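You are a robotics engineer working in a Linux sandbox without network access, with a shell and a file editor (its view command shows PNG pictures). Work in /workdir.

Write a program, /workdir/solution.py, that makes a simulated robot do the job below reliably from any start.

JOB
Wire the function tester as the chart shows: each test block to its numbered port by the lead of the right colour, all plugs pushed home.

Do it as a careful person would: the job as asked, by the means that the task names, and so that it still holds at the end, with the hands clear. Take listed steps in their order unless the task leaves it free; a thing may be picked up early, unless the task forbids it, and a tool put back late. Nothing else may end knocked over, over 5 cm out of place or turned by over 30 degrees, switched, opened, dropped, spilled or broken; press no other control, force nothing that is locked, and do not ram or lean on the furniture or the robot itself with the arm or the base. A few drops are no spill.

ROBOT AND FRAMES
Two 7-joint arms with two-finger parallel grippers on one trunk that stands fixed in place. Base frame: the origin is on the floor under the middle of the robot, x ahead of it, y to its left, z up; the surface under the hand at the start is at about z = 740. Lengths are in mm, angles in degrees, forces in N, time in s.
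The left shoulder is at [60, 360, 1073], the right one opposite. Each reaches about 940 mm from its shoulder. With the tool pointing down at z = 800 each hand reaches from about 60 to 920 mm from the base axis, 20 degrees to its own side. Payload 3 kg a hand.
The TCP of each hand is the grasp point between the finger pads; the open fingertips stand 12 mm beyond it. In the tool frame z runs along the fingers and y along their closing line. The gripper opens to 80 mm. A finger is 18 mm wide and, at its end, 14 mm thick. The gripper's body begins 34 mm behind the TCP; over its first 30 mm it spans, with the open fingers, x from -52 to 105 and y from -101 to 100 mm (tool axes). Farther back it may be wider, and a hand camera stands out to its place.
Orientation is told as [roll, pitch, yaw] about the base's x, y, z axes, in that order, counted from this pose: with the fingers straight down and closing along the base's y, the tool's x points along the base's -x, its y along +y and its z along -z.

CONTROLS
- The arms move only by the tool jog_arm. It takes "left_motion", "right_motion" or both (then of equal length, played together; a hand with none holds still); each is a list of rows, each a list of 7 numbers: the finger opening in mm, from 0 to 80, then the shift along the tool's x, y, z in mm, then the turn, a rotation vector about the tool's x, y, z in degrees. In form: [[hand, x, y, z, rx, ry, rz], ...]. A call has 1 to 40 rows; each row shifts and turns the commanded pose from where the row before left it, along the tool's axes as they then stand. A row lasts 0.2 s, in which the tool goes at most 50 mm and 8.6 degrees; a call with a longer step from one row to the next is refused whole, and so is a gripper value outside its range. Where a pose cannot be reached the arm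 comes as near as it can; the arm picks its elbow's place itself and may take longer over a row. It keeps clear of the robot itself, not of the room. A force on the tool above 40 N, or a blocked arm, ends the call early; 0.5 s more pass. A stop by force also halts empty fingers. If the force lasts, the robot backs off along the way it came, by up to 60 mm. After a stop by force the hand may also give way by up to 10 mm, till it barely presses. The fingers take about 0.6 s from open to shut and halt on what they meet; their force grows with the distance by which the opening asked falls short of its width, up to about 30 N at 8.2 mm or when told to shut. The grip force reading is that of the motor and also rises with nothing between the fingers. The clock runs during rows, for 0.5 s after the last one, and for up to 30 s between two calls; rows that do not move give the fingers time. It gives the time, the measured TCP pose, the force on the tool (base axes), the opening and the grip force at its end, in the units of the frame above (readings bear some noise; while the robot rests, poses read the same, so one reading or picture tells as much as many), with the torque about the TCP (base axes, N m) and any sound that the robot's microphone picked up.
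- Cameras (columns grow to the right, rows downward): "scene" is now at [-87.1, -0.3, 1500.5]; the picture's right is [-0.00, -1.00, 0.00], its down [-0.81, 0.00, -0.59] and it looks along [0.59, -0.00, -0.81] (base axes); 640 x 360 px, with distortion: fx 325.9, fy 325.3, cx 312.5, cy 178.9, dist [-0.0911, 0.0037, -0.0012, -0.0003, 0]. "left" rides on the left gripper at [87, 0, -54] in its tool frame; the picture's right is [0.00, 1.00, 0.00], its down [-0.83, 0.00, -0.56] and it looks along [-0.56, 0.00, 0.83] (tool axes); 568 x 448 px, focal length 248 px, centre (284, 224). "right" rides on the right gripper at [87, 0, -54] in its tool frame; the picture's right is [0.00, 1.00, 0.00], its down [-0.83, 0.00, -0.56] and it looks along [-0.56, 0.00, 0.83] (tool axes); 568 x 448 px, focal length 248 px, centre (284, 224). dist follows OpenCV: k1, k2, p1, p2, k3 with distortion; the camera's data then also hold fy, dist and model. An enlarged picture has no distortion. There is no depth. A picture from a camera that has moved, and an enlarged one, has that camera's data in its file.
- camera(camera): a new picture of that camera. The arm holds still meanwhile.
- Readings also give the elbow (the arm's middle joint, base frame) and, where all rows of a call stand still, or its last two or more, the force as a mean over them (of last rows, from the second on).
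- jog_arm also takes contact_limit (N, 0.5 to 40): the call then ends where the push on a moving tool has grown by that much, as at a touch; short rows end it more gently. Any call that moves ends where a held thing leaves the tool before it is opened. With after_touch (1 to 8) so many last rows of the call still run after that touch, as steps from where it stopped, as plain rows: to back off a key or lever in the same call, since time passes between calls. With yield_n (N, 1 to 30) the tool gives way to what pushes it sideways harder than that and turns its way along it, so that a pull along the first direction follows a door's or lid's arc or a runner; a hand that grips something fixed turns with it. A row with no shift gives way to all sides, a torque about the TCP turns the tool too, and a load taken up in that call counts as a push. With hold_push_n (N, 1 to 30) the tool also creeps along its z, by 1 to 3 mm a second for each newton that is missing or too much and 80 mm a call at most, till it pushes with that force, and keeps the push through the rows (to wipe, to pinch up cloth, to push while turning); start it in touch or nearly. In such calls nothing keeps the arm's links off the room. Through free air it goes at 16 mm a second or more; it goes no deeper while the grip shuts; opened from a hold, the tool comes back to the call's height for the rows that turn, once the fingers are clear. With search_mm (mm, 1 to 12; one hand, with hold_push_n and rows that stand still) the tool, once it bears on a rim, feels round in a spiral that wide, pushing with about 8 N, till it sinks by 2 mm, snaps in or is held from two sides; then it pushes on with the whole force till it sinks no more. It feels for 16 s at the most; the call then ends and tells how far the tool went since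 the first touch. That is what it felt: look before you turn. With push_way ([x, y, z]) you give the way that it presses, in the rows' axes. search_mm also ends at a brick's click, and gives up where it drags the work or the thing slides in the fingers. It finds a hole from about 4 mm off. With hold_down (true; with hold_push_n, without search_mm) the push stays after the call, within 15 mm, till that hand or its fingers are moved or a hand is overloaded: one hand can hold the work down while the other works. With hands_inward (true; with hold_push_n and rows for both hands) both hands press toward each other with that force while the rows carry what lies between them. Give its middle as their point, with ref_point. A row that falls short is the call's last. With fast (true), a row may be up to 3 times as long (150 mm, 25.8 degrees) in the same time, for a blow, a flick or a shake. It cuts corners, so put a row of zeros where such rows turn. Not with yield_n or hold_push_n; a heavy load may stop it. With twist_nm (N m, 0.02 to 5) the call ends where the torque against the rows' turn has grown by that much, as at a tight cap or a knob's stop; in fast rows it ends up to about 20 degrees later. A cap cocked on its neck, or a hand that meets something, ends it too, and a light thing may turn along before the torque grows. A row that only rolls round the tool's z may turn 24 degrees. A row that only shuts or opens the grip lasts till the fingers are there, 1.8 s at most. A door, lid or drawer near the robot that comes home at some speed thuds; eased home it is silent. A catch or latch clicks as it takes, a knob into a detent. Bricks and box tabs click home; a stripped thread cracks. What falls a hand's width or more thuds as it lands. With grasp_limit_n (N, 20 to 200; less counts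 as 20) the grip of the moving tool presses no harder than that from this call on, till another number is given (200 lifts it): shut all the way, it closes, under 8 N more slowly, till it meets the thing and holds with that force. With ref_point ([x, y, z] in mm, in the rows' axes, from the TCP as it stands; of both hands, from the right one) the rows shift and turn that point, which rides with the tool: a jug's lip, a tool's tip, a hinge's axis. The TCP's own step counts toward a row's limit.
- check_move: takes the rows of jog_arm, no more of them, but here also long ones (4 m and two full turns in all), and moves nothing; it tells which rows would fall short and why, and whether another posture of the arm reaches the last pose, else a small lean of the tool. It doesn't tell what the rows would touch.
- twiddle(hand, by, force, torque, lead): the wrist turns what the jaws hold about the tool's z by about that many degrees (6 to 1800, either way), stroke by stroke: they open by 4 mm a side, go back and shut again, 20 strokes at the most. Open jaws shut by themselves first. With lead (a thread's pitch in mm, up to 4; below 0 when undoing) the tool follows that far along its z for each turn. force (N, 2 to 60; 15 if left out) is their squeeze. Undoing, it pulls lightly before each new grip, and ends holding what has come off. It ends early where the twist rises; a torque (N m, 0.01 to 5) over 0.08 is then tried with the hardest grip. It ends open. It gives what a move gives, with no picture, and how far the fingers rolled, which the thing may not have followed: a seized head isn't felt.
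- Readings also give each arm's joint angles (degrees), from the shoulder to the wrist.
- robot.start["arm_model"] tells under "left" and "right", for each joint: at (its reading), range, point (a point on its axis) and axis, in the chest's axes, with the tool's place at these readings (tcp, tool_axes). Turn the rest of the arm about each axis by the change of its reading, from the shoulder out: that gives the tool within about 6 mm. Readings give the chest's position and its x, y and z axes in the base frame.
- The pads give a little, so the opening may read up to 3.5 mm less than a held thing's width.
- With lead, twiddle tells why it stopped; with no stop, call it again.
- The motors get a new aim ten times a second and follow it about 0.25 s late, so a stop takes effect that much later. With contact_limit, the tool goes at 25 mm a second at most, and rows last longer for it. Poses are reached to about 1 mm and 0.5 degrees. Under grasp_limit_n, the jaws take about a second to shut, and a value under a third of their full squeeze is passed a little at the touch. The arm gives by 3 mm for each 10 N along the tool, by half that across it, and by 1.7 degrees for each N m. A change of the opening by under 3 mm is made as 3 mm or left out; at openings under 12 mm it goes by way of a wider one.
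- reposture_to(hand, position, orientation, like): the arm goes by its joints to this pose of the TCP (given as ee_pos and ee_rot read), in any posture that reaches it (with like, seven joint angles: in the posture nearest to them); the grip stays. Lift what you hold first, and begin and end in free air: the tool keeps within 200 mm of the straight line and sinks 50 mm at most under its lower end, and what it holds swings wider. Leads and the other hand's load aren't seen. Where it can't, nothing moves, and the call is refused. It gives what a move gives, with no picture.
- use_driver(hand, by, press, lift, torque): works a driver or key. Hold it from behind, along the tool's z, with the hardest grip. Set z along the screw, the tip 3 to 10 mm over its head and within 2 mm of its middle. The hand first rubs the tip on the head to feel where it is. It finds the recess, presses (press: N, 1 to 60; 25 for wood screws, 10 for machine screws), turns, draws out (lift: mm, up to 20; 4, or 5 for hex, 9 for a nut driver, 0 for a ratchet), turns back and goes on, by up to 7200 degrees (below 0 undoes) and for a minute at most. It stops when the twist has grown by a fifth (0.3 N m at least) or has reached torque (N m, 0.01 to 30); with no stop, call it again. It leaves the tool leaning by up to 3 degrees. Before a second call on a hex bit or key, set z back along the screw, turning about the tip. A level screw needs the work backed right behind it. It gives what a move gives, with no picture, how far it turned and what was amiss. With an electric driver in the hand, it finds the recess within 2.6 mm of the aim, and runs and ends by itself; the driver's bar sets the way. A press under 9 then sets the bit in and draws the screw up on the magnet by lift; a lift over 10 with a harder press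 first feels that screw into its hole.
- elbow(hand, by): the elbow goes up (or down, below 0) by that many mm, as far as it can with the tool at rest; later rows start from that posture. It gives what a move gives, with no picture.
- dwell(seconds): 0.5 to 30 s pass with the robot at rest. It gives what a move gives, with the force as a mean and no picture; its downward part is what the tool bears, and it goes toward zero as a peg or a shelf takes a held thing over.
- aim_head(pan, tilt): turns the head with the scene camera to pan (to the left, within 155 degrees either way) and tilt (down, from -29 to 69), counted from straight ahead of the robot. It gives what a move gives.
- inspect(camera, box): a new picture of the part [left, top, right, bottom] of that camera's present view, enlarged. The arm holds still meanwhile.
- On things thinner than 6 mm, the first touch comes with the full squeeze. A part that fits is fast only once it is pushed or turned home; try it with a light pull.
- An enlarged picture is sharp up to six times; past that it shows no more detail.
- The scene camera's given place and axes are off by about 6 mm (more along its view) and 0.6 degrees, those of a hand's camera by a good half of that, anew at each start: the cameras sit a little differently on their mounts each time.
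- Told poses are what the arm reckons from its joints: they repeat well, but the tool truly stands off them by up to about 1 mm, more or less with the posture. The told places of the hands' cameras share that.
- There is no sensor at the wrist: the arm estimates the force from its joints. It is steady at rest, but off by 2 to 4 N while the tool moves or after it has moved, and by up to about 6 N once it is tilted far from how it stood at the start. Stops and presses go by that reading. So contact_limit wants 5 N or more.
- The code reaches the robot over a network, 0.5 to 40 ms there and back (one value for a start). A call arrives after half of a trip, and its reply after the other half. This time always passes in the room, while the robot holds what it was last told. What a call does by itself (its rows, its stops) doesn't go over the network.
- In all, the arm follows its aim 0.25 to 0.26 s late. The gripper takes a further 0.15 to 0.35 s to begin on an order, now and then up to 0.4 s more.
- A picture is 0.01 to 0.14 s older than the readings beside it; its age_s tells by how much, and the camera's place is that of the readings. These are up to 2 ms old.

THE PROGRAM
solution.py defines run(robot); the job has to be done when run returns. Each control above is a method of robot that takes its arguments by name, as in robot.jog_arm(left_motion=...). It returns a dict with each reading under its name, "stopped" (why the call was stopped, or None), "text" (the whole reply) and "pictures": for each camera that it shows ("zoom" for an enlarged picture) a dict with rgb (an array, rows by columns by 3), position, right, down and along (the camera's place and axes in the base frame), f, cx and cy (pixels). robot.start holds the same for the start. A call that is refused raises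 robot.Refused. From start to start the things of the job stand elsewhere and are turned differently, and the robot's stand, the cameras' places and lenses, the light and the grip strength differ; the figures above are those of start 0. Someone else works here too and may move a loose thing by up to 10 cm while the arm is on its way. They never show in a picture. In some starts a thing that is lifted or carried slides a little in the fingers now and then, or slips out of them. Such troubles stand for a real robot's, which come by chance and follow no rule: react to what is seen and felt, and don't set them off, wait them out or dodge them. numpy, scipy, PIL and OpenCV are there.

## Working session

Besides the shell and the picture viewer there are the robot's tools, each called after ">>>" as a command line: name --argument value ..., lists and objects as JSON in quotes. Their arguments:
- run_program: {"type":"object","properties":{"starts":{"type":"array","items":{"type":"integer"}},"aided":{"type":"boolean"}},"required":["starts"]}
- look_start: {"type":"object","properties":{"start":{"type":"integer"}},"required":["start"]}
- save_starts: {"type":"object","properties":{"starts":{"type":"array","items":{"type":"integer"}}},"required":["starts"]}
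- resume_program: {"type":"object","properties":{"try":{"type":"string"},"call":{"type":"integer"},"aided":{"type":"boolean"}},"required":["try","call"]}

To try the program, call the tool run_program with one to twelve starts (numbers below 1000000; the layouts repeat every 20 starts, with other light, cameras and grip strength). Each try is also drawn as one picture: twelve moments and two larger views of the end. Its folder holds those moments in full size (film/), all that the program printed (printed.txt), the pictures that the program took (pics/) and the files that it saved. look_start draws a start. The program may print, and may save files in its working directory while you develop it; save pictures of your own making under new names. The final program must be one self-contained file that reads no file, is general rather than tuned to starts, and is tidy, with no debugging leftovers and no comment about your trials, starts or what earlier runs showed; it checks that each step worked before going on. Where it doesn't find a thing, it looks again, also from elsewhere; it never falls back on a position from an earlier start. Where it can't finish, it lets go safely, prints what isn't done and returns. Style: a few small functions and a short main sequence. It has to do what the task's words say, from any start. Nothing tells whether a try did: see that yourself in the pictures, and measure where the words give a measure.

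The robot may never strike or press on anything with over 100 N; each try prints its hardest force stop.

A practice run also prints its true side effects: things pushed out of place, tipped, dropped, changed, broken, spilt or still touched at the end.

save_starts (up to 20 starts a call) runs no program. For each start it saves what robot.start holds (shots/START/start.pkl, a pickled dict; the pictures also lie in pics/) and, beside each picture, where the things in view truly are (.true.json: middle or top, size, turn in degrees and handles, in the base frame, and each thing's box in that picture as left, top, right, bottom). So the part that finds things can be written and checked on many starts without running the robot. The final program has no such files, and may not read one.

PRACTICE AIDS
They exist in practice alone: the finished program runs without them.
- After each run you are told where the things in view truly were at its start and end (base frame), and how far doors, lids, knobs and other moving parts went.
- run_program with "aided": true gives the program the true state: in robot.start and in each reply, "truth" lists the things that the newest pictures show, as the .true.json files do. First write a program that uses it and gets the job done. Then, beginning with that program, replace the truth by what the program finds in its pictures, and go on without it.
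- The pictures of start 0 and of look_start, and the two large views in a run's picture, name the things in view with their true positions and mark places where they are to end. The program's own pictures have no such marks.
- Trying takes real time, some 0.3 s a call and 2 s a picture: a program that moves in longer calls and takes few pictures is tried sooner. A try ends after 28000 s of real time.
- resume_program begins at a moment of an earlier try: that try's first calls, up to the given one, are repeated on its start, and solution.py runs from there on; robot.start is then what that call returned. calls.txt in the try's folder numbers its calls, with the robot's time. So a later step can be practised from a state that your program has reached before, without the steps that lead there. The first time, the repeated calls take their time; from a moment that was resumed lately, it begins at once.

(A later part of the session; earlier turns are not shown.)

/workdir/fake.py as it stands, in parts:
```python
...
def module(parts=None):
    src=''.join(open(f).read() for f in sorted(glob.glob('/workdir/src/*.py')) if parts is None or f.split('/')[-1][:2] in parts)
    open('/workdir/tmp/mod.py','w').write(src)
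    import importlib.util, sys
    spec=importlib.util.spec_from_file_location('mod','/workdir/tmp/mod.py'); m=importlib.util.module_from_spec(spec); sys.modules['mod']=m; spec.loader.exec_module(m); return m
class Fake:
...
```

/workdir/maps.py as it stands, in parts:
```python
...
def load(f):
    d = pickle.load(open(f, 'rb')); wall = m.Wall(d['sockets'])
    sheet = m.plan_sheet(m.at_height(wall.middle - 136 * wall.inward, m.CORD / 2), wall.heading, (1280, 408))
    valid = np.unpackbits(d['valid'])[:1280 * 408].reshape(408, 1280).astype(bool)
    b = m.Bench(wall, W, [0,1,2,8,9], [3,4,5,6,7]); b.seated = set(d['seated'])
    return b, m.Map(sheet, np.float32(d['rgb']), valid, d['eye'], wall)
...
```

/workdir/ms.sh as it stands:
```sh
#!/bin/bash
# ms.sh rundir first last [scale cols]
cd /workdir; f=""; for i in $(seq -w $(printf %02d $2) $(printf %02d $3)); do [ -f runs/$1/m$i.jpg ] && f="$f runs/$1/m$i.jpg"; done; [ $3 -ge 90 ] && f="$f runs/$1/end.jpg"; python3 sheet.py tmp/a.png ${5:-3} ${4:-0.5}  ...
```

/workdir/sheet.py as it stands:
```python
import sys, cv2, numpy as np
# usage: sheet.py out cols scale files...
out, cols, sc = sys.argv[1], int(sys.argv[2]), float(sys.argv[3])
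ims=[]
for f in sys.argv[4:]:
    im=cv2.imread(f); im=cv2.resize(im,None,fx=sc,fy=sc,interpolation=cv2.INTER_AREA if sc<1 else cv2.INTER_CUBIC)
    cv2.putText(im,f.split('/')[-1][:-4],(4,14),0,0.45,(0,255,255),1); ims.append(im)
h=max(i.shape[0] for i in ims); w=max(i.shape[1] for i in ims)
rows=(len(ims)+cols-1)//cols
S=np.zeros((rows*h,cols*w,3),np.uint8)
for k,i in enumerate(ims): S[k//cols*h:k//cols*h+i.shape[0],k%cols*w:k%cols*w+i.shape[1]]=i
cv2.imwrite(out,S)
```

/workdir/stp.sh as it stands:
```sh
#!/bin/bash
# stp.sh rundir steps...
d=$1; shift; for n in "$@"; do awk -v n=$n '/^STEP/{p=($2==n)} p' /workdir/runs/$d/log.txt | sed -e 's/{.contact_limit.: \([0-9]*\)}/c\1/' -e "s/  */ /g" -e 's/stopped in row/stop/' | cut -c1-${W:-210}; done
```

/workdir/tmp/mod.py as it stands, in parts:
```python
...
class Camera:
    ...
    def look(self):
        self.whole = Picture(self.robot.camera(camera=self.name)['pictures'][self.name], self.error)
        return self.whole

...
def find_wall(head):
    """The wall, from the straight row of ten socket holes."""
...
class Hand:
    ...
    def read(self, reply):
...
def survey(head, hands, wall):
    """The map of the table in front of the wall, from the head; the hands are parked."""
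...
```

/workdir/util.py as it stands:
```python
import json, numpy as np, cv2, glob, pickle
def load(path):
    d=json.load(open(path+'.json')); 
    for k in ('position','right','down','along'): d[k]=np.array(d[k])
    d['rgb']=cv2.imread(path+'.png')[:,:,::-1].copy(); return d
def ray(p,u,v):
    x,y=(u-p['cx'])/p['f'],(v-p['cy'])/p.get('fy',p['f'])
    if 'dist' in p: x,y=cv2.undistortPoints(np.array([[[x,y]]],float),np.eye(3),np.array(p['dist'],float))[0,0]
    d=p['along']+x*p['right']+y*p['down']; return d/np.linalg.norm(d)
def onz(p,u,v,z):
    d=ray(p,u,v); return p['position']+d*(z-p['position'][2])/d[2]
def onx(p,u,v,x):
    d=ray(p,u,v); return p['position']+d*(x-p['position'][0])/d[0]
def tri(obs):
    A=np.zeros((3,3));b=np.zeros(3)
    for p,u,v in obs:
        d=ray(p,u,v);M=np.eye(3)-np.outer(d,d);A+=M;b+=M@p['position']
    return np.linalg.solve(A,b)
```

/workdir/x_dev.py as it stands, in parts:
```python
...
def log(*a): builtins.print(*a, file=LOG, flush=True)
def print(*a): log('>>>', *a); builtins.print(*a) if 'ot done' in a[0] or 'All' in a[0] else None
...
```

>>> run_program --starts '[2,3,7,0,4,12]' --aided true

```text
start 2: the program ran to its end; ended at 1186 s after 691 calls; force stops 1, the hardest at 40 N; side effects: none; picture: runs/015_start2/film.png
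truly, at the start (base frame, mm): red lead middle [421.0, -88.0, 743.0]; red plug middle [404.0, 187.0, 747.0], turned -86.0 degrees; red plug middle [433.0, -364.0, 747.0], turned -94.0 degrees; blue lead middle [281.0, 104.0, 743.0]; blue plug middle [282.0, 380.0, 747.0], turned -89.0 degrees; blue plug middle [285.0, -172.0, 747.0], turned -84.0 degrees; yellow lead middle [456.0, 12.0, 743.0]; yellow plug middle [460.0, 198.0, 747.0], turned -102.0 degrees; yellow plug middle [448.0, -174.0, 747.0], turned -80.0 degrees; green lead middle [320.0, 13.0, 743.0]; green plug middle [302.0, 228.0, 747.0], turned -84.0 degrees; green plug middle [344.0, -202.0, 747.0], turned -89.0 degrees; white lead middle [378.0, -18.0, 743.0]; white plug middle [364.0, 207.0, 747.0], turned -87.0 degrees; white plug middle [388.0, -244.0, 747.0], turned -80.0 degrees; wiring chart middle [767.0, -86.0, 906.0], turned -92.0 degrees
truly, at the end (base frame, mm): red lead middle [416.0, 149.0, 758.0]; red plug middle [508.0, 355.0, 780.0], turned -90.0 degrees; red plug middle [508.0, 15.0, 779.0], turned -174.0 degrees; blue lead middle [408.0, 130.0, 761.0]; blue plug middle [508.0, 260.0, 780.0], turned 90.0 degrees; blue plug middle [506.0, -74.0, 780.0], turned -112.0 degrees; yellow lead middle [410.0, 113.0, 774.0]; yellow plug middle [508.0, 165.0, 780.0], turned -91.0 degrees; yellow plug middle [508.0, 60.0, 780.0], turned -90.0 degrees; green lead middle [411.0, -125.0, 758.0]; green plug middle [508.0, -30.0, 780.0], turned 151.0 degrees; green plug middle [508.0, -245.0, 780.0], turned -31.0 degrees; white lead middle [419.0, -215.0, 758.0]; white plug middle [508.0, -120.0, 780.0], turned 147.0 degrees; white plug middle [508.0, -360.0, 780.0], turned -38.0 degrees
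All leads are plugged in as the chart shows.

start 3: the program ran to its end; ended at 615 s after 323 calls; force stops 0; side effects: none; picture: runs/015_start3/film.png
truly, at the start (base frame, mm): red lead middle [498.0, -49.0, 743.0]; red plug middle [494.0, 226.0, 747.0], turned -89.0 degrees; red plug middle [496.0, -325.0, 747.0], turned -97.0 degrees; blue lead middle [363.0, 55.0, 743.0]; blue plug middle [321.0, 327.0, 747.0], turned -80.0 degrees; blue plug middle [410.0, -217.0, 747.0], turned -75.0 degrees; yellow lead middle [445.0, -33.0, 743.0]; yellow plug middle [441.0, 153.0, 747.0], turned -99.0 degrees; yellow plug middle [446.0, -219.0, 747.0], turned -77.0 degrees; green lead middle [336.0, -98.0, 744.0]; green plug middle [326.0, 117.0, 747.0], turned -106.0 degrees; green plug middle [358.0, -313.0, 747.0], turned -85.0 degrees; white lead middle [325.0, 0.0, 743.0]; white plug middle [350.0, 224.0, 747.0], turned -93.0 degrees; white plug middle [306.0, -223.0, 747.0], turned -88.0 degrees; wiring chart middle [770.0, 103.0, 906.0], turned -93.0 degrees
truly, at the end (base frame, mm): red lead middle [465.0, 190.0, 756.0]; red plug middle [508.0, 405.0, 780.0], turned 90.0 degrees; red plug middle [508.0, 65.0, 780.0], turned -69.0 degrees; blue lead middle [414.0, 104.0, 761.0]; blue plug middle [508.0, 310.0, 780.0], turned -89.0 degrees; blue plug middle [508.0, -25.0, 780.0], turned -90.0 degrees; yellow lead middle [414.0, 157.0, 759.0]; yellow plug middle [508.0, 215.0, 780.0], turned -111.0 degrees; yellow plug middle [508.0, 110.0, 780.0], turned 53.0 degrees; green lead middle [406.0, -88.0, 758.0]; green plug middle [508.0, 20.0, 780.0], turned -86.0 degrees; green plug middle [508.0, -195.0, 780.0], turned 167.0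 degrees; white lead middle [419.0, -161.0, 763.0]; white plug middle [508.0, -70.0, 780.0], turned 68.0 degrees; white plug middle [508.0, -310.0, 780.0], turned -153.0 degrees
All leads are plugged in as the chart shows.

start 7: the program ran to its end; ended at 1001 s after 591 calls; force stops 0; side effects: none; picture: runs/015_start7/film.png
truly, at the start (base frame, mm): red lead middle [512.0, -74.0, 743.0]; red plug middle [498.0, 201.0, 747.0], turned -87.0 degrees; red plug middle [522.0, -350.0, 747.0], turned -95.0 degrees; blue lead middle [396.0, -88.0, 743.0]; blue plug middle [430.0, 186.0, 747.0], turned -96.0 degrees; blue plug middle [367.0, -362.0, 747.0], turned -91.0 degrees; yellow lead middle [556.0, -24.0, 743.0]; yellow plug middle [568.0, 162.0, 747.0], turned -105.0 degrees; yellow plug middle [540.0, -209.0, 747.0], turned -82.0 degrees; green lead middle [443.0, -223.0, 743.0]; green plug middle [433.0, -8.0, 747.0], turned -86.0 degrees; green plug middle [458.0, -438.0, 747.0], turned -91.0 degrees; white lead middle [472.0, -59.0, 743.0]; white plug middle [464.0, 167.0, 747.0], turned -89.0 degrees; white plug middle [474.0, -285.0, 747.0], turned -82.0 degrees
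truly, at the end (base frame, mm): red lead middle [471.0, -172.0, 767.0]; red plug middle [474.0, -194.0, 757.0], turned -133.0 degrees; red plug middle [607.0, -36.0, 780.0], turned 77.0 degrees; blue lead middle [501.0, 22.0, 754.0]; blue plug middle [608.0, 210.0, 780.0], turned -81.0 degrees; blue plug middle [608.0, -125.0, 780.0], turned -169.0 degrees; yellow lead middle [516.0, 81.0, 763.0]; yellow plug middle [606.0, 115.0, 780.0], turned -73.0 degrees; yellow plug middle [608.0, 10.0, 781.0], turned -90.0 degrees; green lead middle [507.0, -183.0, 756.0]; green plug middle [608.0, -80.0, 780.0], turned 32.0 degrees; green plug middle [608.0, -294.0, 779.0], turned 175.0 degrees; white lead middle [506.0, -277.0, 766.0]; white plug middle [608.0, -170.0, 779.0], turned -1.0 degrees; white plug middle [608.0, -410.0, 780.0], turned -165.0 degrees
Not done: no hand can get at a loose lead.

start 0: the program ran to its end; ended at 1711 s after 979 calls; force stops 0; side effects: none; picture: runs/015_start0/film.png
truly, at the start (base frame, mm): red lead middle [459.0, 39.0, 743.0]; red plug middle [466.0, 315.0, 747.0], turned -91.0 degrees; red plug middle [447.0, -236.0, 747.0], turned -99.0 degrees; blue lead middle [281.0, 70.0, 743.0]; blue plug middle [282.0, 346.0, 747.0], turned -89.0 degrees; blue plug middle [284.0, -206.0, 747.0], turned -84.0 degrees; yellow lead middle [505.0, 115.0, 743.0]; yellow plug middle [512.0, 301.0, 747.0], turned -103.0 degrees; yellow plug middle [494.0, -70.0, 747.0], turned -81.0 degrees; green lead middle [424.0, -154.0, 743.0]; green plug middle [439.0, 61.0, 747.0], turned 80.0 degrees; green plug middle [411.0, -370.0, 747.0], turned -134.0 degrees; white lead middle [375.0, 10.0, 743.0]; white plug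 middle [336.0, 232.0, 747.0], turned 103.0 degrees; white plug middle [409.0, -213.0, 747.0], turned 96.0 degrees; wiring chart middle [782.0, 126.0, 906.0], turned -86.0 degrees
truly, at the end (base frame, mm): red lead middle [401.0, 231.0, 757.0]; red plug middle [508.0, 405.0, 780.0], turned 90.0 degrees; red plug middle [508.0, 65.0, 780.0], turned -172.0 degrees; blue lead middle [400.0, 117.0, 763.0]; blue plug middle [508.0, 310.0, 780.0], turned -156.0 degrees; blue plug middle [508.0, -25.0, 780.0], turned 92.0 degrees; yellow lead middle [411.0, 166.0, 764.0]; yellow plug middle [508.0, 215.0, 780.0], turned -90.0 degrees; yellow plug middle [507.0, 111.0, 780.0], turned -111.0 degrees; green lead middle [415.0, -108.0, 760.0]; green plug middle [508.0, 20.0, 780.0], turned -90.0 degrees; green plug middle [506.0, -194.0, 780.0], turned -92.0 degrees; white lead middle [443.0, -171.0, 767.0]; white plug middle [508.0, -70.0, 780.0], turned -90.0 degrees; white plug middle [508.0, -310.0, 780.0], turned -90.0 degrees
All leads are plugged in as the chart shows.

start 4: the program ran to its end; ended at 696 s after 381 calls; force stops 0; side effects: none; picture: runs/015_start4/film.png
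truly, at the start (base frame, mm): red lead middle [525.0, 22.0, 743.0]; red plug middle [497.0, 296.0, 747.0], turned -84.0 degrees; red plug middle [548.0, -253.0, 747.0], turned -93.0 degrees; blue lead middle [385.0, 72.0, 743.0]; blue plug middle [428.0, 344.0, 747.0], turned -97.0 degrees; blue plug middle [347.0, -201.0, 747.0], turned -92.0 degrees; yellow lead middle [488.0, -20.0, 743.0]; yellow plug middle [492.0, 165.0, 747.0], turned -103.0 degrees; yellow plug middle [480.0, -206.0, 747.0], turned -80.0 degrees; green lead middle [426.0, -190.0, 743.0]; green plug middle [448.0, 25.0, 747.0], turned -95.0 degrees; green plug middle [408.0, -405.0, 747.0], turned -99.0 degrees; white lead middle [515.0, -85.0, 743.0]; white plug middle [526.0, 140.0, 748.0], turned -96.0 degrees; white plug middle [501.0, -311.0, 747.0], turned -88.0 degrees; stickers carton middle [873.0, 453.0, 845.0], turned -91.0 degrees
truly, at the end (base frame, mm): red lead middle [441.0, 184.0, 761.0]; red plug middle [558.0, 355.0, 780.0], turned 90.0 degrees; red plug middle [558.0, 16.0, 780.0], turned 89.0 degrees; blue lead middle [439.0, 92.0, 758.0]; blue plug middle [558.0, 260.0, 780.0], turned 4.0 degrees; blue plug middle [558.0, -75.0, 780.0], turned -121.0 degrees; yellow lead middle [468.0, 97.0, 764.0]; yellow plug middle [558.0, 165.0, 780.0], turned 90.0 degrees; yellow plug middle [558.0, 60.0, 780.0], turned 90.0 degrees; green lead middle [460.0, -147.0, 757.0]; green plug middle [558.0, -30.0, 780.0], turned -47.0 degrees; green plug middle [558.0, -245.0, 780.0], turned 145.0 degrees; white lead middle [459.0, -235.0, 755.0]; white plug middle [558.0, -120.0, 780.0], turned -60.0 degrees; white plug middle [558.0, -360.0, 780.0], turned 173.0 degrees
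All leads are plugged in as the chart shows.

start 12: the program ran to its end; ended at 598 s after 322 calls; force stops 0; side effects: none; picture: runs/015_start12/film.png
truly, at the start (base frame, mm): red lead middle [481.0, 130.0, 744.0]; red plug middle [420.0, 399.0, 747.0], turned -62.0 degrees; red plug middle [543.0, -138.0, 747.0], turned -91.0 degrees; blue lead middle [421.0, -18.0, 743.0]; blue plug middle [373.0, 253.0, 747.0], turned -70.0 degrees; blue plug middle [468.0, -289.0, 747.0], turned 77.0 degrees; yellow lead middle [520.0, 116.0, 744.0]; yellow plug middle [529.0, 301.0, 747.0], turned -106.0 degrees; yellow plug middle [508.0, -69.0, 748.0], turned -93.0 degrees; green lead middle [449.0, 55.0, 744.0]; green plug middle [496.0, 266.0, 747.0], turned -69.0 degrees; green plug middle [375.0, -145.0, 747.0], turned -133.0 degrees; white lead middle [403.0, -45.0, 744.0]; white plug middle [400.0, 181.0, 748.0], turned -84.0 degrees; white plug middle [398.0, -271.0, 747.0], turned -83.0 degrees; wiring chart middle [820.0, 89.0, 906.0], turned -93.0 degrees
truly, at the end (base frame, mm): red lead middle [477.0, 195.0, 757.0]; red plug middle [558.0, 405.0, 780.0], turned -90.0 degrees; red plug middle [558.0, 65.0, 780.0], turned -90.0 degrees; blue lead middle [462.0, 111.0, 755.0]; blue plug middle [558.0, 310.0, 780.0], turned 68.0 degrees; blue plug middle [558.0, -25.0, 780.0], turned 82.0 degrees; yellow lead middle [496.0, 112.0, 773.0]; yellow plug middle [558.0, 214.0, 780.0], turned -154.0 degrees; yellow plug middle [558.0, 110.0, 780.0], turned -99.0 degrees; green lead middle [466.0, -65.0, 757.0]; green plug middle [558.0, 20.0, 780.0], turned 135.0 degrees; green plug middle [558.0, -195.0, 780.0], turned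 -161.0 degrees; white lead middle [467.0, -163.0, 762.0]; white plug middle [558.0, -70.0, 780.0], turned 9.0 degrees; white plug middle [558.0, -310.0, 780.0], turned 111.0 degrees
All leads are plugged in as the chart shows.
```

```bash
cd /workdir && cat > sm.py <<'EOF'
import sys,re
# one line per run: steps with their troubles
for d in sys.argv[1:]:
    out=[]
    for s in open(f'/workdir/runs/{d}/log.txt').read().split('STEP ')[1:]:
        h=s.split('\n')[0].split(); t=f"{h[0]}:{h[1][0].upper()}{h[2][0]}{h[3]}{h[4][0]}"
        n=s.count("{'contact_limit': 23}")
        if h[1]=='plug_in' and re.search(r'19\.9\]',s.split('\n')[0]): t+='s'
        if n>1: t+=f'x{n}'
        if 'pop' in s: t+='*POP'
        if 'thud' in s: t+='*THUD'
        if 'passed its limit' in s: t+='*40N'
        m=re.search(r'>>> Trying otherwise: (.*)',s)
        if m:
            w=m.group(1); t+='!'+('stop' if 'did not get' in w else 'hold' if 'not hold' in w else 'snap' if 'snap' in w else 'gone' if 'no longer' in w else 'free' if 'lie free' in w else w)
        out.append(t)
    print(d,' '.join(out)); print()
EOF
python3 sm.py 015_start{2,3,7,0,4,12}
```

```text
015_start2 1:Lr4r 2:Ly2l*40N!stop 3:Ly2l 4:Ly3l 5:Pr4r 6:Pr0ls 7:Py2l!free 8:Py3rs!stop 9:Py2l!free 10:Py3rsx3 11:Ly2l 12:Py2l 13:Pw7l 14:Pw9r 15:Pg5ls 16:Pg8r 17:Pb6r 18:Lb1r!stop 19:Lb1r!stop 20:Lb1r 21:Lb1l 22:Pb1lx7!snap 23:Pb1lx7!snap 24:Lb1l!hold 25:Lb1r 26:Pb1lx7!snap 27:Pb1lx7!snap 28:Lb1r!hold 29:Lb1r!stop 30:Lb1r!stop 31:Pb1l

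015_start3 1:Ly2l 2:Rr4r 3:Lr4r 4:Lr0r 5:Pr4r 6:Pr0l 7:Py3rs 8:Py2l 9:Pg8r 10:Lb6r 11:Pg5ls 12:Pw7ls 13:Pw9r 14:Pb6rs 15:Pb1l

015_start7 1:Lr4r 2:Ly3r 3:Ly2r 4:Pr4r 5:Pr0ls!stop 6:Pr0lsx7!snap 7:Pr0ls!hold 8:Pr0ls!hold 9:Lr0l!stop 10:Pg8r 11:Pg5ls 12:Py2l 13:Ly3l!stop 14:Ly3l!stop 15:Ly3l!stop 16:Ry3l 17:Ly3l!hold 18:Ly3l!stop 19:Ly3l!gone 20:Ry3l 21:Ly3l!gone 22:Ly3l!gone 23:Pb6r 24:Lb1l 25:Ry3r 26:Ly3l!gone 27:Pb1l 28:Ry3r 29:Ly3r!gone 30:Ly3r!gone 31:Pw7l 32:Pw9r!stop 33:Pw9rs!stop 34:Pw9rs 35:Lr0r!stop 36:Py3rs 37:Rr0r

015_start0 1:Lr0r!stop 2:Lr0l 3:Lr0l 4:Lr4r 5:Lg5l 6:Lg8r 7:Ry3l 8:Ly3l 9:Ly2l 10:Py3r 11:Ly2l 12:Py2l!hold 13:Py2l!hold 14:Pg8r 15:Lw9r 16:Ly2l!stop 17:Py2lsx7!snap 18:Py2lsx7!snap 19:Pg5lx7!snap 20:Pg5lx7!snap 21:Lg5l!gone 22:Lg5r!stop 23:Pg5lsx7!snap 24:Pg5lsx7!snap 25:Lg5r!stop 26:Lg5r!stop 27:Lg5r!stop 28:Lw9r 29:Lg5r!stop 30:Pg5ls!hold 31:Pg5ls!hold 32:Lg5r 33:Pg5ls!hold 34:Pg5ls 35:Pw7ls!free 36:Lw7l 37:Pw9r 38:Pw7l 39:Pr4r 40:Pr0l 41:Ly2l!gone 42:Ly2r!gone 43:Ly2l!stop 44:Pb6r 45:Lb1r 46:Pb1l 47:Py2rs

015_start4 1:Ly3r 2:Lr0l 3:Lw9r 4:Lw7r 5:Ly2r 6:Lr4r 7:Pr4rs 8:Lr0l!stop 9:Lr0l!stop 10:Pw7ls 11:Pw9r 12:Py2l 13:Py3rs 14:Pg8r 15:Pg5l 16:Lr0l 17:Pr0ls 18:Pb6r 19:Pb1ls

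015_start12 1:Lg5l 2:Ly3r 3:Lr4l 4:Pr4r 5:Pr0ls!hold 6:Py3rs 7:Py2l 8:Pg8rs 9:Pw9r 10:Pw7ls 11:Pg5ls 12:Lr0l 13:Pr0l 14:Pb1l 15:Pb6r
```

```bash
cd /workdir && cat > ins.py <<'EOF'
import sys,re,numpy as np
# in-hand pose after the grip and at the first push, and the pushes
for d in sys.argv[1:]:
    L=open(f'/workdir/runs/{d}/log.txt').read().split('STEP ')[1:]; out=[]
    for s in L:
        h=s.split('\n')[0]
        if 'plug_in' not in h or "': 23}" not in s: continue
        lines=s.split('\n'); k=[i for i,l in enumerate(lines) if "': 23}" in l]
        H=[(i,l.split('HELD ')[1][2:]) for i,l in enumerate(lines) if 'HELD' in l]
        pre=[x for i,x in H if i<k[0]]
        out.append(f"{h.split()[0]}{h.split()[2][0]}{h.split()[4][0]} {pre[0] if pre else ''} > {pre[-1] if pre else ''} x{len(k)}{'' if 'heard: snap' in s else ' FAIL'}")
    print(d,' | '.join(out)); print()
EOF
python3 ins.py 015_start{2,3,7,0,4,12}
```

```text
015_start2 5rr 9.0 0.7 -7.1 t88 > 9.8 -0.4 -6.8 t87 x1 | 6rl 4.7 0.5 -11.6 t90 > 4.3 0.3 -11.9 t91 x1 | 10yr 11.0 0.5 -8.2 t96 > 12.6 -0.3 -9.0 t96 x3 | 12yl 5.8 0.4 -7.6 t90 > 6.0 -0.1 -7.8 t90 x1 | 13wl 9.7 0.5 -8.0 t90 > 8.6 -0.1 -8.2 t90 x1 | 14wr 8.5 1.0 -7.8 t90 > 8.8 -2.0 -8.4 t90 x1 | 15gl 8.0 0.6 -11.6 t91 > 7.4 0.2 -11.2 t91 x1 | 16gr 6.7 1.0 -7.2 t90 > 7.6 -1.0 -7.1 t90 x1 | 17br 8.0 1.7 -7.4 t91 > 8.7 -0.2 -7.3 t91 x1 | 22bl 5.7 0.5 -5.5 t83 > 6.1 -0.5 -5.8 t83 x7 FAIL | 23bl 6.2 0.4 -4.5 t73 > 5.5 -0.2 -3.8 t73 x7 FAIL | 26bl 6.9 -0.3 -0.2 t54 > 6.8 -0.0 -0.3 t54 x7 FAIL | 27bl 7.1 0.4 -0.7 t56 > 6.7 -0.9 -1.7 t56 x7 FAIL | 31bl 1.7 0.9 -7.6 t90 > 1.7 -0.3 -8.5 t90 x1

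015_start3 5rr 4.3 0.5 -7.8 t90 > 3.7 -0.2 -7.8 t90 x1 | 6rl 5.5 -1.2 -7.2 t90 > 5.6 1.4 -7.7 t90 x1 | 7yr 7.7 0.2 -11.2 t89 > 7.2 -0.7 -10.9 t90 x1 | 8yl 5.8 -0.7 -7.8 t90 > 5.8 1.7 -8.0 t90 x1 | 9gr 4.2 0.6 -7.6 t91 > 4.4 -0.3 -7.9 t91 x1 | 11gl 7.9 -1.6 -11.5 t90 > 8.2 0.5 -11.3 t90 x1 | 12wl 11.4 -0.5 -12.4 t90 > 11.5 1.1 -12.7 t90 x1 | 13wr 4.3 0.4 -7.8 t90 > 4.9 -0.6 -8.2 t90 x1 | 14br 9.7 0.2 -12.5 t89 > 10.6 0.5 -12.3 t89 x1 | 15bl 8.2 -0.7 -7.2 t90 > 8.1 1.4 -8.0 t90 x1

015_start7 4rr 8.4 0.4 -6.1 t83 > 8.9 -1.3 -6.3 t86 x1 | 6rl 6.1 0.2 -11.4 t90 > 7.0 0.5 -12.7 t97 x7 FAIL | 10gr 6.3 0.0 -6.8 t90 > 6.5 -0.8 -6.9 t90 x1 | 11gl 5.9 0.1 -11.5 t91 > 6.2 0.4 -12.1 t91 x1 | 12yl 6.2 0.1 -7.5 t90 > 6.9 0.0 -8.7 t90 x1 | 23br 6.3 0.9 -11.9 t91 > 6.7 -1.0 -12.3 t91 x1 | 27bl 5.7 -0.6 -8.0 t90 > 5.2 -0.1 -8.3 t90 x1 | 31wl 9.0 -0.4 -7.9 t90 > 8.0 0.1 -8.0 t93 x1 | 34wr 6.4 0.0 -11.3 t92 > 6.3 -1.3 -11.8 t92 x1 | 36yr 4.1 -0.8 -12.4 t88 > 4.0 -1.3 -12.4 t88 x1

015_start0 10yr 4.4 0.2 -7.9 t90 > 5.2 -0.3 -8.3 t90 x1 | 14gr 5.0 0.0 -7.5 t90 > 4.7 -0.4 -7.6 t90 x1 | 17yl 7.0 -0.2 -3.8 t61 > 6.2 0.3 -3.5 t61 x7 FAIL | 18yl 5.7 0.4 -8.7 t77 > 5.5 0.5 -9.4 t77 x7 FAIL | 19gl 7.5 -0.3 -6.1 t81 > 8.0 -0.1 -5.9 t81 x7 FAIL | 20gl 8.8 -0.1 -8.2 t75 > 9.1 -0.2 -8.3 t76 x7 FAIL | 23gl 7.8 -0.1 -8.7 t79 > 8.0 0.5 -9.9 t79 x7 FAIL | 24gl 7.9 -0.4 -8.4 t79 > 7.6 -0.3 -8.9 t79 x7 FAIL | 34gl 9.5 -0.4 -12.1 t91 > 10.2 0.3 -12.1 t91 x1 | 37wr 8.2 0.5 -7.9 t90 > 7.8 -0.2 -8.6 t90 x1 | 38wl 9.7 -0.1 -6.9 t90 > 10.2 -0.3 -7.2 t91 x1 | 39rr 7.8 0.3 -6.9 t91 > 7.6 -0.4 -6.6 t91 x1 | 40rl 5.6 0.1 -7.6 t90 > 5.9 -0.3 -7.6 t90 x1 | 44br 5.9 -0.3 -6.9 t90 > 6.4 -0.4 -6.8 t91 x1 | 46bl 7.4 0.3 -7.0 t89 > 7.4 0.3 -7.8 t88 x1 | 47yr 4.4 0.3 -12.1 t91 > 5.3 -0.3 -12.1 t91 x1

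015_start4 7rr 4.6 1.3 -12.4 t90 > 4.9 0.4 -12.8 t90 x1 | 10wl 7.6 -0.4 -11.7 t91 > 7.6 -0.9 -11.7 t90 x1 | 11wr 5.5 0.6 -8.0 t90 > 5.2 -0.6 -7.7 t91 x1 | 12yl 4.7 -0.1 -6.9 t90 > 4.8 0.0 -7.2 t90 x1 | 13yr 5.1 0.8 -12.6 t90 > 6.0 -0.3 -13.2 t91 x1 | 14gr 4.9 0.9 -7.8 t91 > 5.0 -0.1 -7.7 t91 x1 | 15gl 6.5 -0.6 -7.4 t91 > 6.4 -0.2 -6.7 t91 x1 | 17rl 4.0 0.6 -11.8 t91 > 3.4 0.3 -11.8 t90 x1 | 18br 5.0 0.5 -7.2 t90 > 5.3 0.1 -7.4 t90 x1 | 19bl 4.9 0.0 -7.1 t91 > 4.3 -0.5 -7.3 t91 x1

015_start12 4rr 6.0 0.2 -7.2 t91 > 5.8 0.4 -7.5 t91 x1 | 6yr 4.7 0.2 -11.2 t90 > 5.5 0.0 -12.3 t90 x1 | 7yl 4.8 0.4 -5.7 t86 > 5.3 0.1 -6.0 t86 x1 | 8gr 6.8 0.1 -11.6 t90 > 6.7 0.1 -11.8 t90 x1 | 9wr 6.8 0.1 -7.3 t90 > 6.5 0.3 -8.4 t90 x1 | 10wl 6.7 -0.5 -12.6 t90 > 6.3 0.1 -13.0 t92 x1 | 11gl 5.1 0.0 -12.1 t90 > 5.7 -0.0 -12.7 t89 x1 | 13rl 3.3 0.4 -7.1 t89 > 2.7 -0.1 -7.4 t89 x1 | 14bl 3.9 0.3 -7.5 t90 > 4.2 0.5 -7.2 t91 x1 | 15br 5.6 0.2 -7.1 t90 > 5.8 -0.6 -7.4 t90 x1
```

```bash
cd /workdir && ./ms.sh 015_start2 15 26 0.5 3
```

```text
(no output)
```

View /workdir/tmp/a.png

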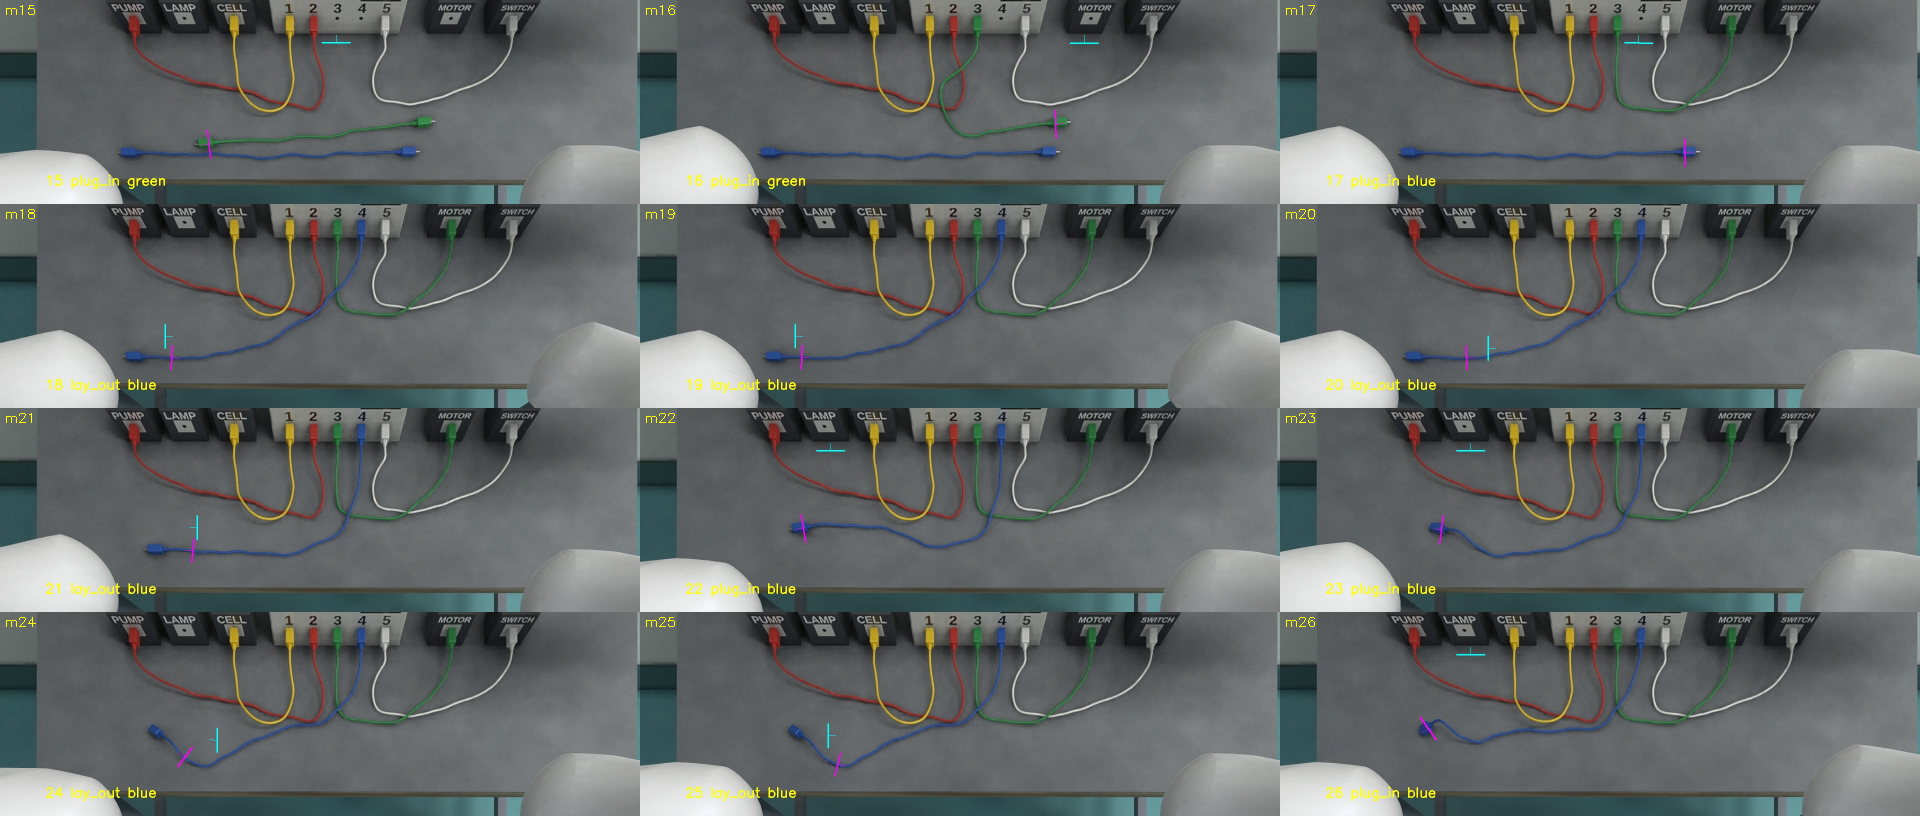

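```bash
cd /workdir && W=260 ./stp.sh 015_start2 17 | grep unreach; W=170 ./stp.sh 015_start2 2 18 21 | grep -v empty; ./ms.sh 015_start7 1 15 0.5 3
```

```text
 unreach left [284.4 367.5 755.4] 88 15.0 [505.4 261.8 788.7] 0 left hand would fall short: row 4, 5, 6, 7, 8 (row 4: the arm would meet the robot's body; short by 58.0 mm and 21.0 degrees; another posture of the arm reaches the last pose)
 unreach left [283.6 299.8 752.7] 87 0 [327.4 313.1 761. ] 90 left hand would fall short: row 4, 5, 6 (row 4: joint 2, 4 at its end (1 is at the shoulder); short by 70.0 mm and 21.0 degrees; another posture of the arm reaches the last pose)
 unreach left [284.3 309.8 752.7] -33 0 [343.3 291.3 761. ] -30 left hand would fall short: row 7, 8, 9, 10, 11 (row 7: joint 4, 7 at its end (1 is at the shoulder); short by 39.0 mm and 27.0 degrees; another posture of the arm reaches the last pose)
STEP 2 lay_out yellow 2 left cost 95 open 68 [457.5 106.1 14. ] 153 -9 -> [383.5 253.1 21. ] 90 gap 66 1.2s
 83s l 14 [456.9 105.8 90.5] 153 -9 w 68.1 F [-0.8 -0.4 0.2] [ 3 15 23 146 -32 11 30] 
 87s l 3 c7 [456.7 105.9 13.8] 153 -9 w 68.1 F [-0.8 -1.5 -0.1] [ 18 28 5 140 -50 2 46] stop 3 (left hand): passed its limit at 40 N (the 
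>>> Trying otherwise: the left hand did not get where it was sent.
 88s l 4 [456.7 106.3 150.2] 153 -9 w 68.1 F [1.3 0.5 0.7] [ -8 4 39 148 -11 18 14] 
 91s l 12 [380.4 539.3 319.8] 180 0 w 68.1 F [ 0.5 -0.6 -0.1] [-32 -31 2 151 2 60 -31] 
STEP 18 lay_out blue 1 right cost 74 open 20 [283.6 299.8 12.7] -93 0 -> [327.4 313.1 21. ] -90 gap 240 2.7s
 606s r 18 [299.6 145.5 176.3] -108 0 w 20.5 F [1.1 0.3 0.6] [ 15 22 50 123 -24 44 9] 
 608s r 6 [281. 298. 85.3] -93 0 w 20.5 F [1. 0.6 1.7] [ 39 52 39 89 -39 53 5] 
>>> Trying otherwise: the right hand did not get where it was sent.
 609s r 2 [282.2 297.6 150.1] -93 0 w 20.5 F [0.5 0.8 1.6] [ 37 46 42 90 -35 57 3] 
 613s r 18 [ 363.6 -385.9 291.1] -164 0 w 20.5 F [ 0.4 -0.1 0.7] [-19 -44 14 163 11 60 -30] 
 614s r 4 [ 381.9 -538.9 322.9] -180 0 w 20.5 F [-0.1 0.7 0.5] [-33 -31 4 151 2 60 -31] 
 unreach left [284.5 367.6 755.4] 88 15.0 [505.4 261.8 788.7] 0 left hand would fall short: row 4, 5, 6, 7, 8 (row 4: the arm would meet the robot's body; short by 60.0 m
 unreach left [284.9 319.9 752.7] 88 0 [327.4 333.1 761. ] 90 left hand would fall short: row 4, 5, 6 (row 4: joint 2, 4 at its end (1 is at the shoulder); short by 68.0 
 unreach left [284.9 319.9 752.7] -32 0 [358.6 304.3 761. ] -30 left hand would fall short: row 6, 7, 8, 9, 10, 11 (row 6: joint 4, 7 at its end (1 is at the shoulder); s
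STEP 21 lay_out blue 1 left cost 32 open 20 [305.8 257.5 12.7] 84 0 -> [351.5 249.1 21. ] 90 gap 218 1.4s
 666s l 15 [304.6 257.7 89.1] 84 0 w 20.5 F [ 0.9 -0.1 -0.6] [ -39 -60 93 171 88 59 -125] 
 670s l 3 c7 [303.9 258. 12.9] 84 0 w 20.5 F [0.8 0.1 0. ] [ -53 -60 115 165 106 55 -133] 
 671s l 3 [303.8 258. 12.8] 84 0 w 3.0 F [ 0.4 0.2 -0.2] [ -53 -60 115 165 106 55 -133] 
 677s l 4 c7 [351.8 263.6 90.4] 90 0 w 3.0 F [-0.1 -0.8 -1.1] [ -52 -58 94 164 85 58 -125] 
 680s l 2 c7 [351.6 249.2 20.6] 90 0 w 3.0 F [ 0.9 -0.3 1.1] [ -62 -60 112 159 100 54 -128] 
 682s l 3 [351.6 249.2 20.6] 90 0 w 23.9 F [ 0.9 -0.4 1.1] [ -62 -60 112 159 100 54 -128] 
 682s l 2 [351.3 249.1 45.8] 90 0 w 23.9 F [ 1.1 0.4 -0.4] [ -58 -58 106 161 94 55 -126] 
 684s l 3 [351.2 249.1 45.9] 90 0 w 79.6 F [ 0.9 0.5 -0.1] [ -58 -58 106 161 94 55 -126] 
 686s l 6 [351.1 248.5 149.8] 90 0 w 79.6 F [1.5 0.6 0.9] [ -43 -61 79 165 72 64 -117] 
 689s l 12 [378.9 540.2 321.2] 180 0 w 79.6 F [ 1.3 0. -0.8] [-96 -60 55 147 46 81 -69] 
```

View /workdir/tmp/a.png

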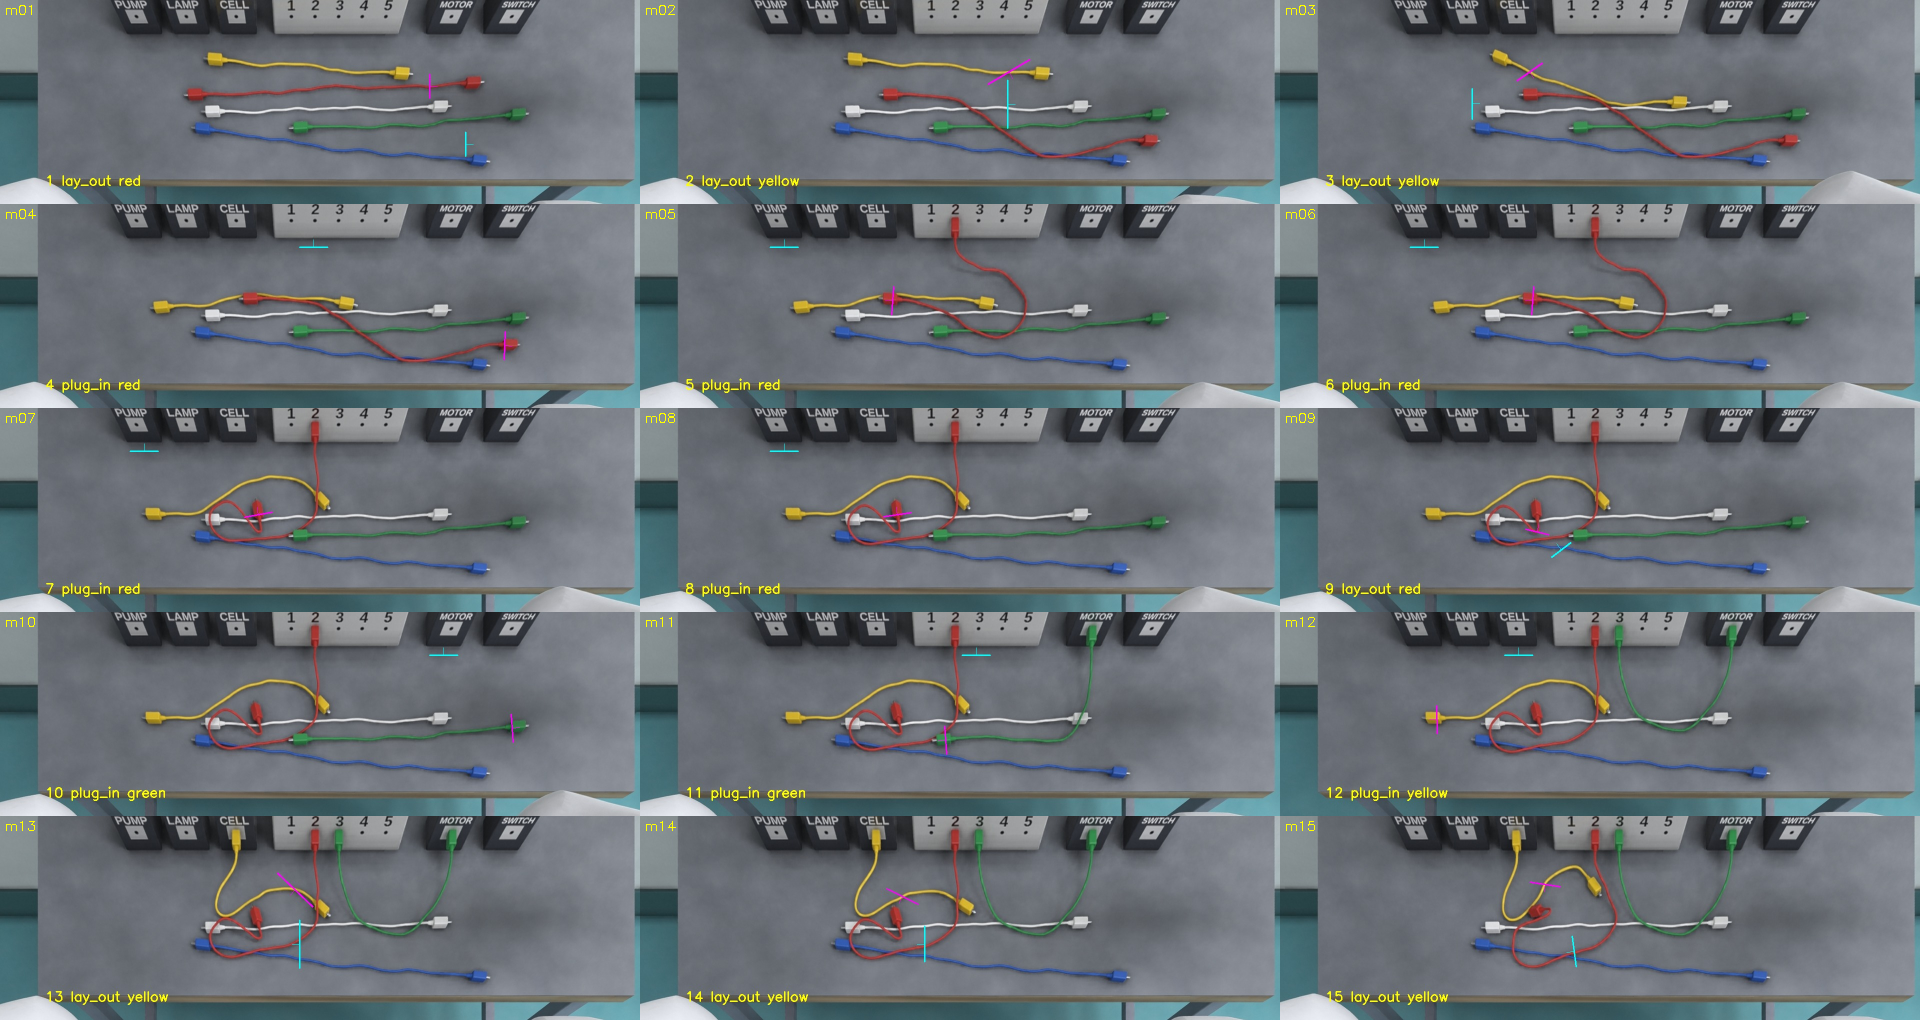

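```bash
cd /workdir && python3 - <<'EOF'
import numpy as np, types, pickle, cv2
from fake import module, Fake
m=module()
rob=types.SimpleNamespace(start=pickle.load(open('shots/0/start.pkl','rb')))
hands=[m.Hand(rob,s) for s in m.SIDES]; ims=[]
for n in range(20):
    r=Fake(n); head=m.Camera(r,'scene'); head.look(); wall=m.find_wall(head)
    M=m.survey(head,hands,wall); im=np.uint8(M.rgb).copy()
    pickle.dump(dict(rgb=im.copy(), valid=np.packbits(M.valid), eye=M.eye, sockets=wall.sockets, seated=set()), open(f'tmp/L{n}.pkl','wb'))
    cv2.line(im,(0,68+105),(1280,68+105),(255,0,255),1)
    cv2.putText(im,f'{n} x{wall.middle[0]:.0f}',(130,400),0,1.3,(255,255,0),2)
    ims.append(cv2.resize(im[:,120:1160],None,fx=0.46,fy=0.46,interpolation=cv2.INTER_AREA))
cv2.imwrite('tmp/a.png',np.vstack([np.hstack(ims[i:i+4]) for i in range(0,20,4)])[:,:,::-1])
EOF
```

```text
(no output)
```

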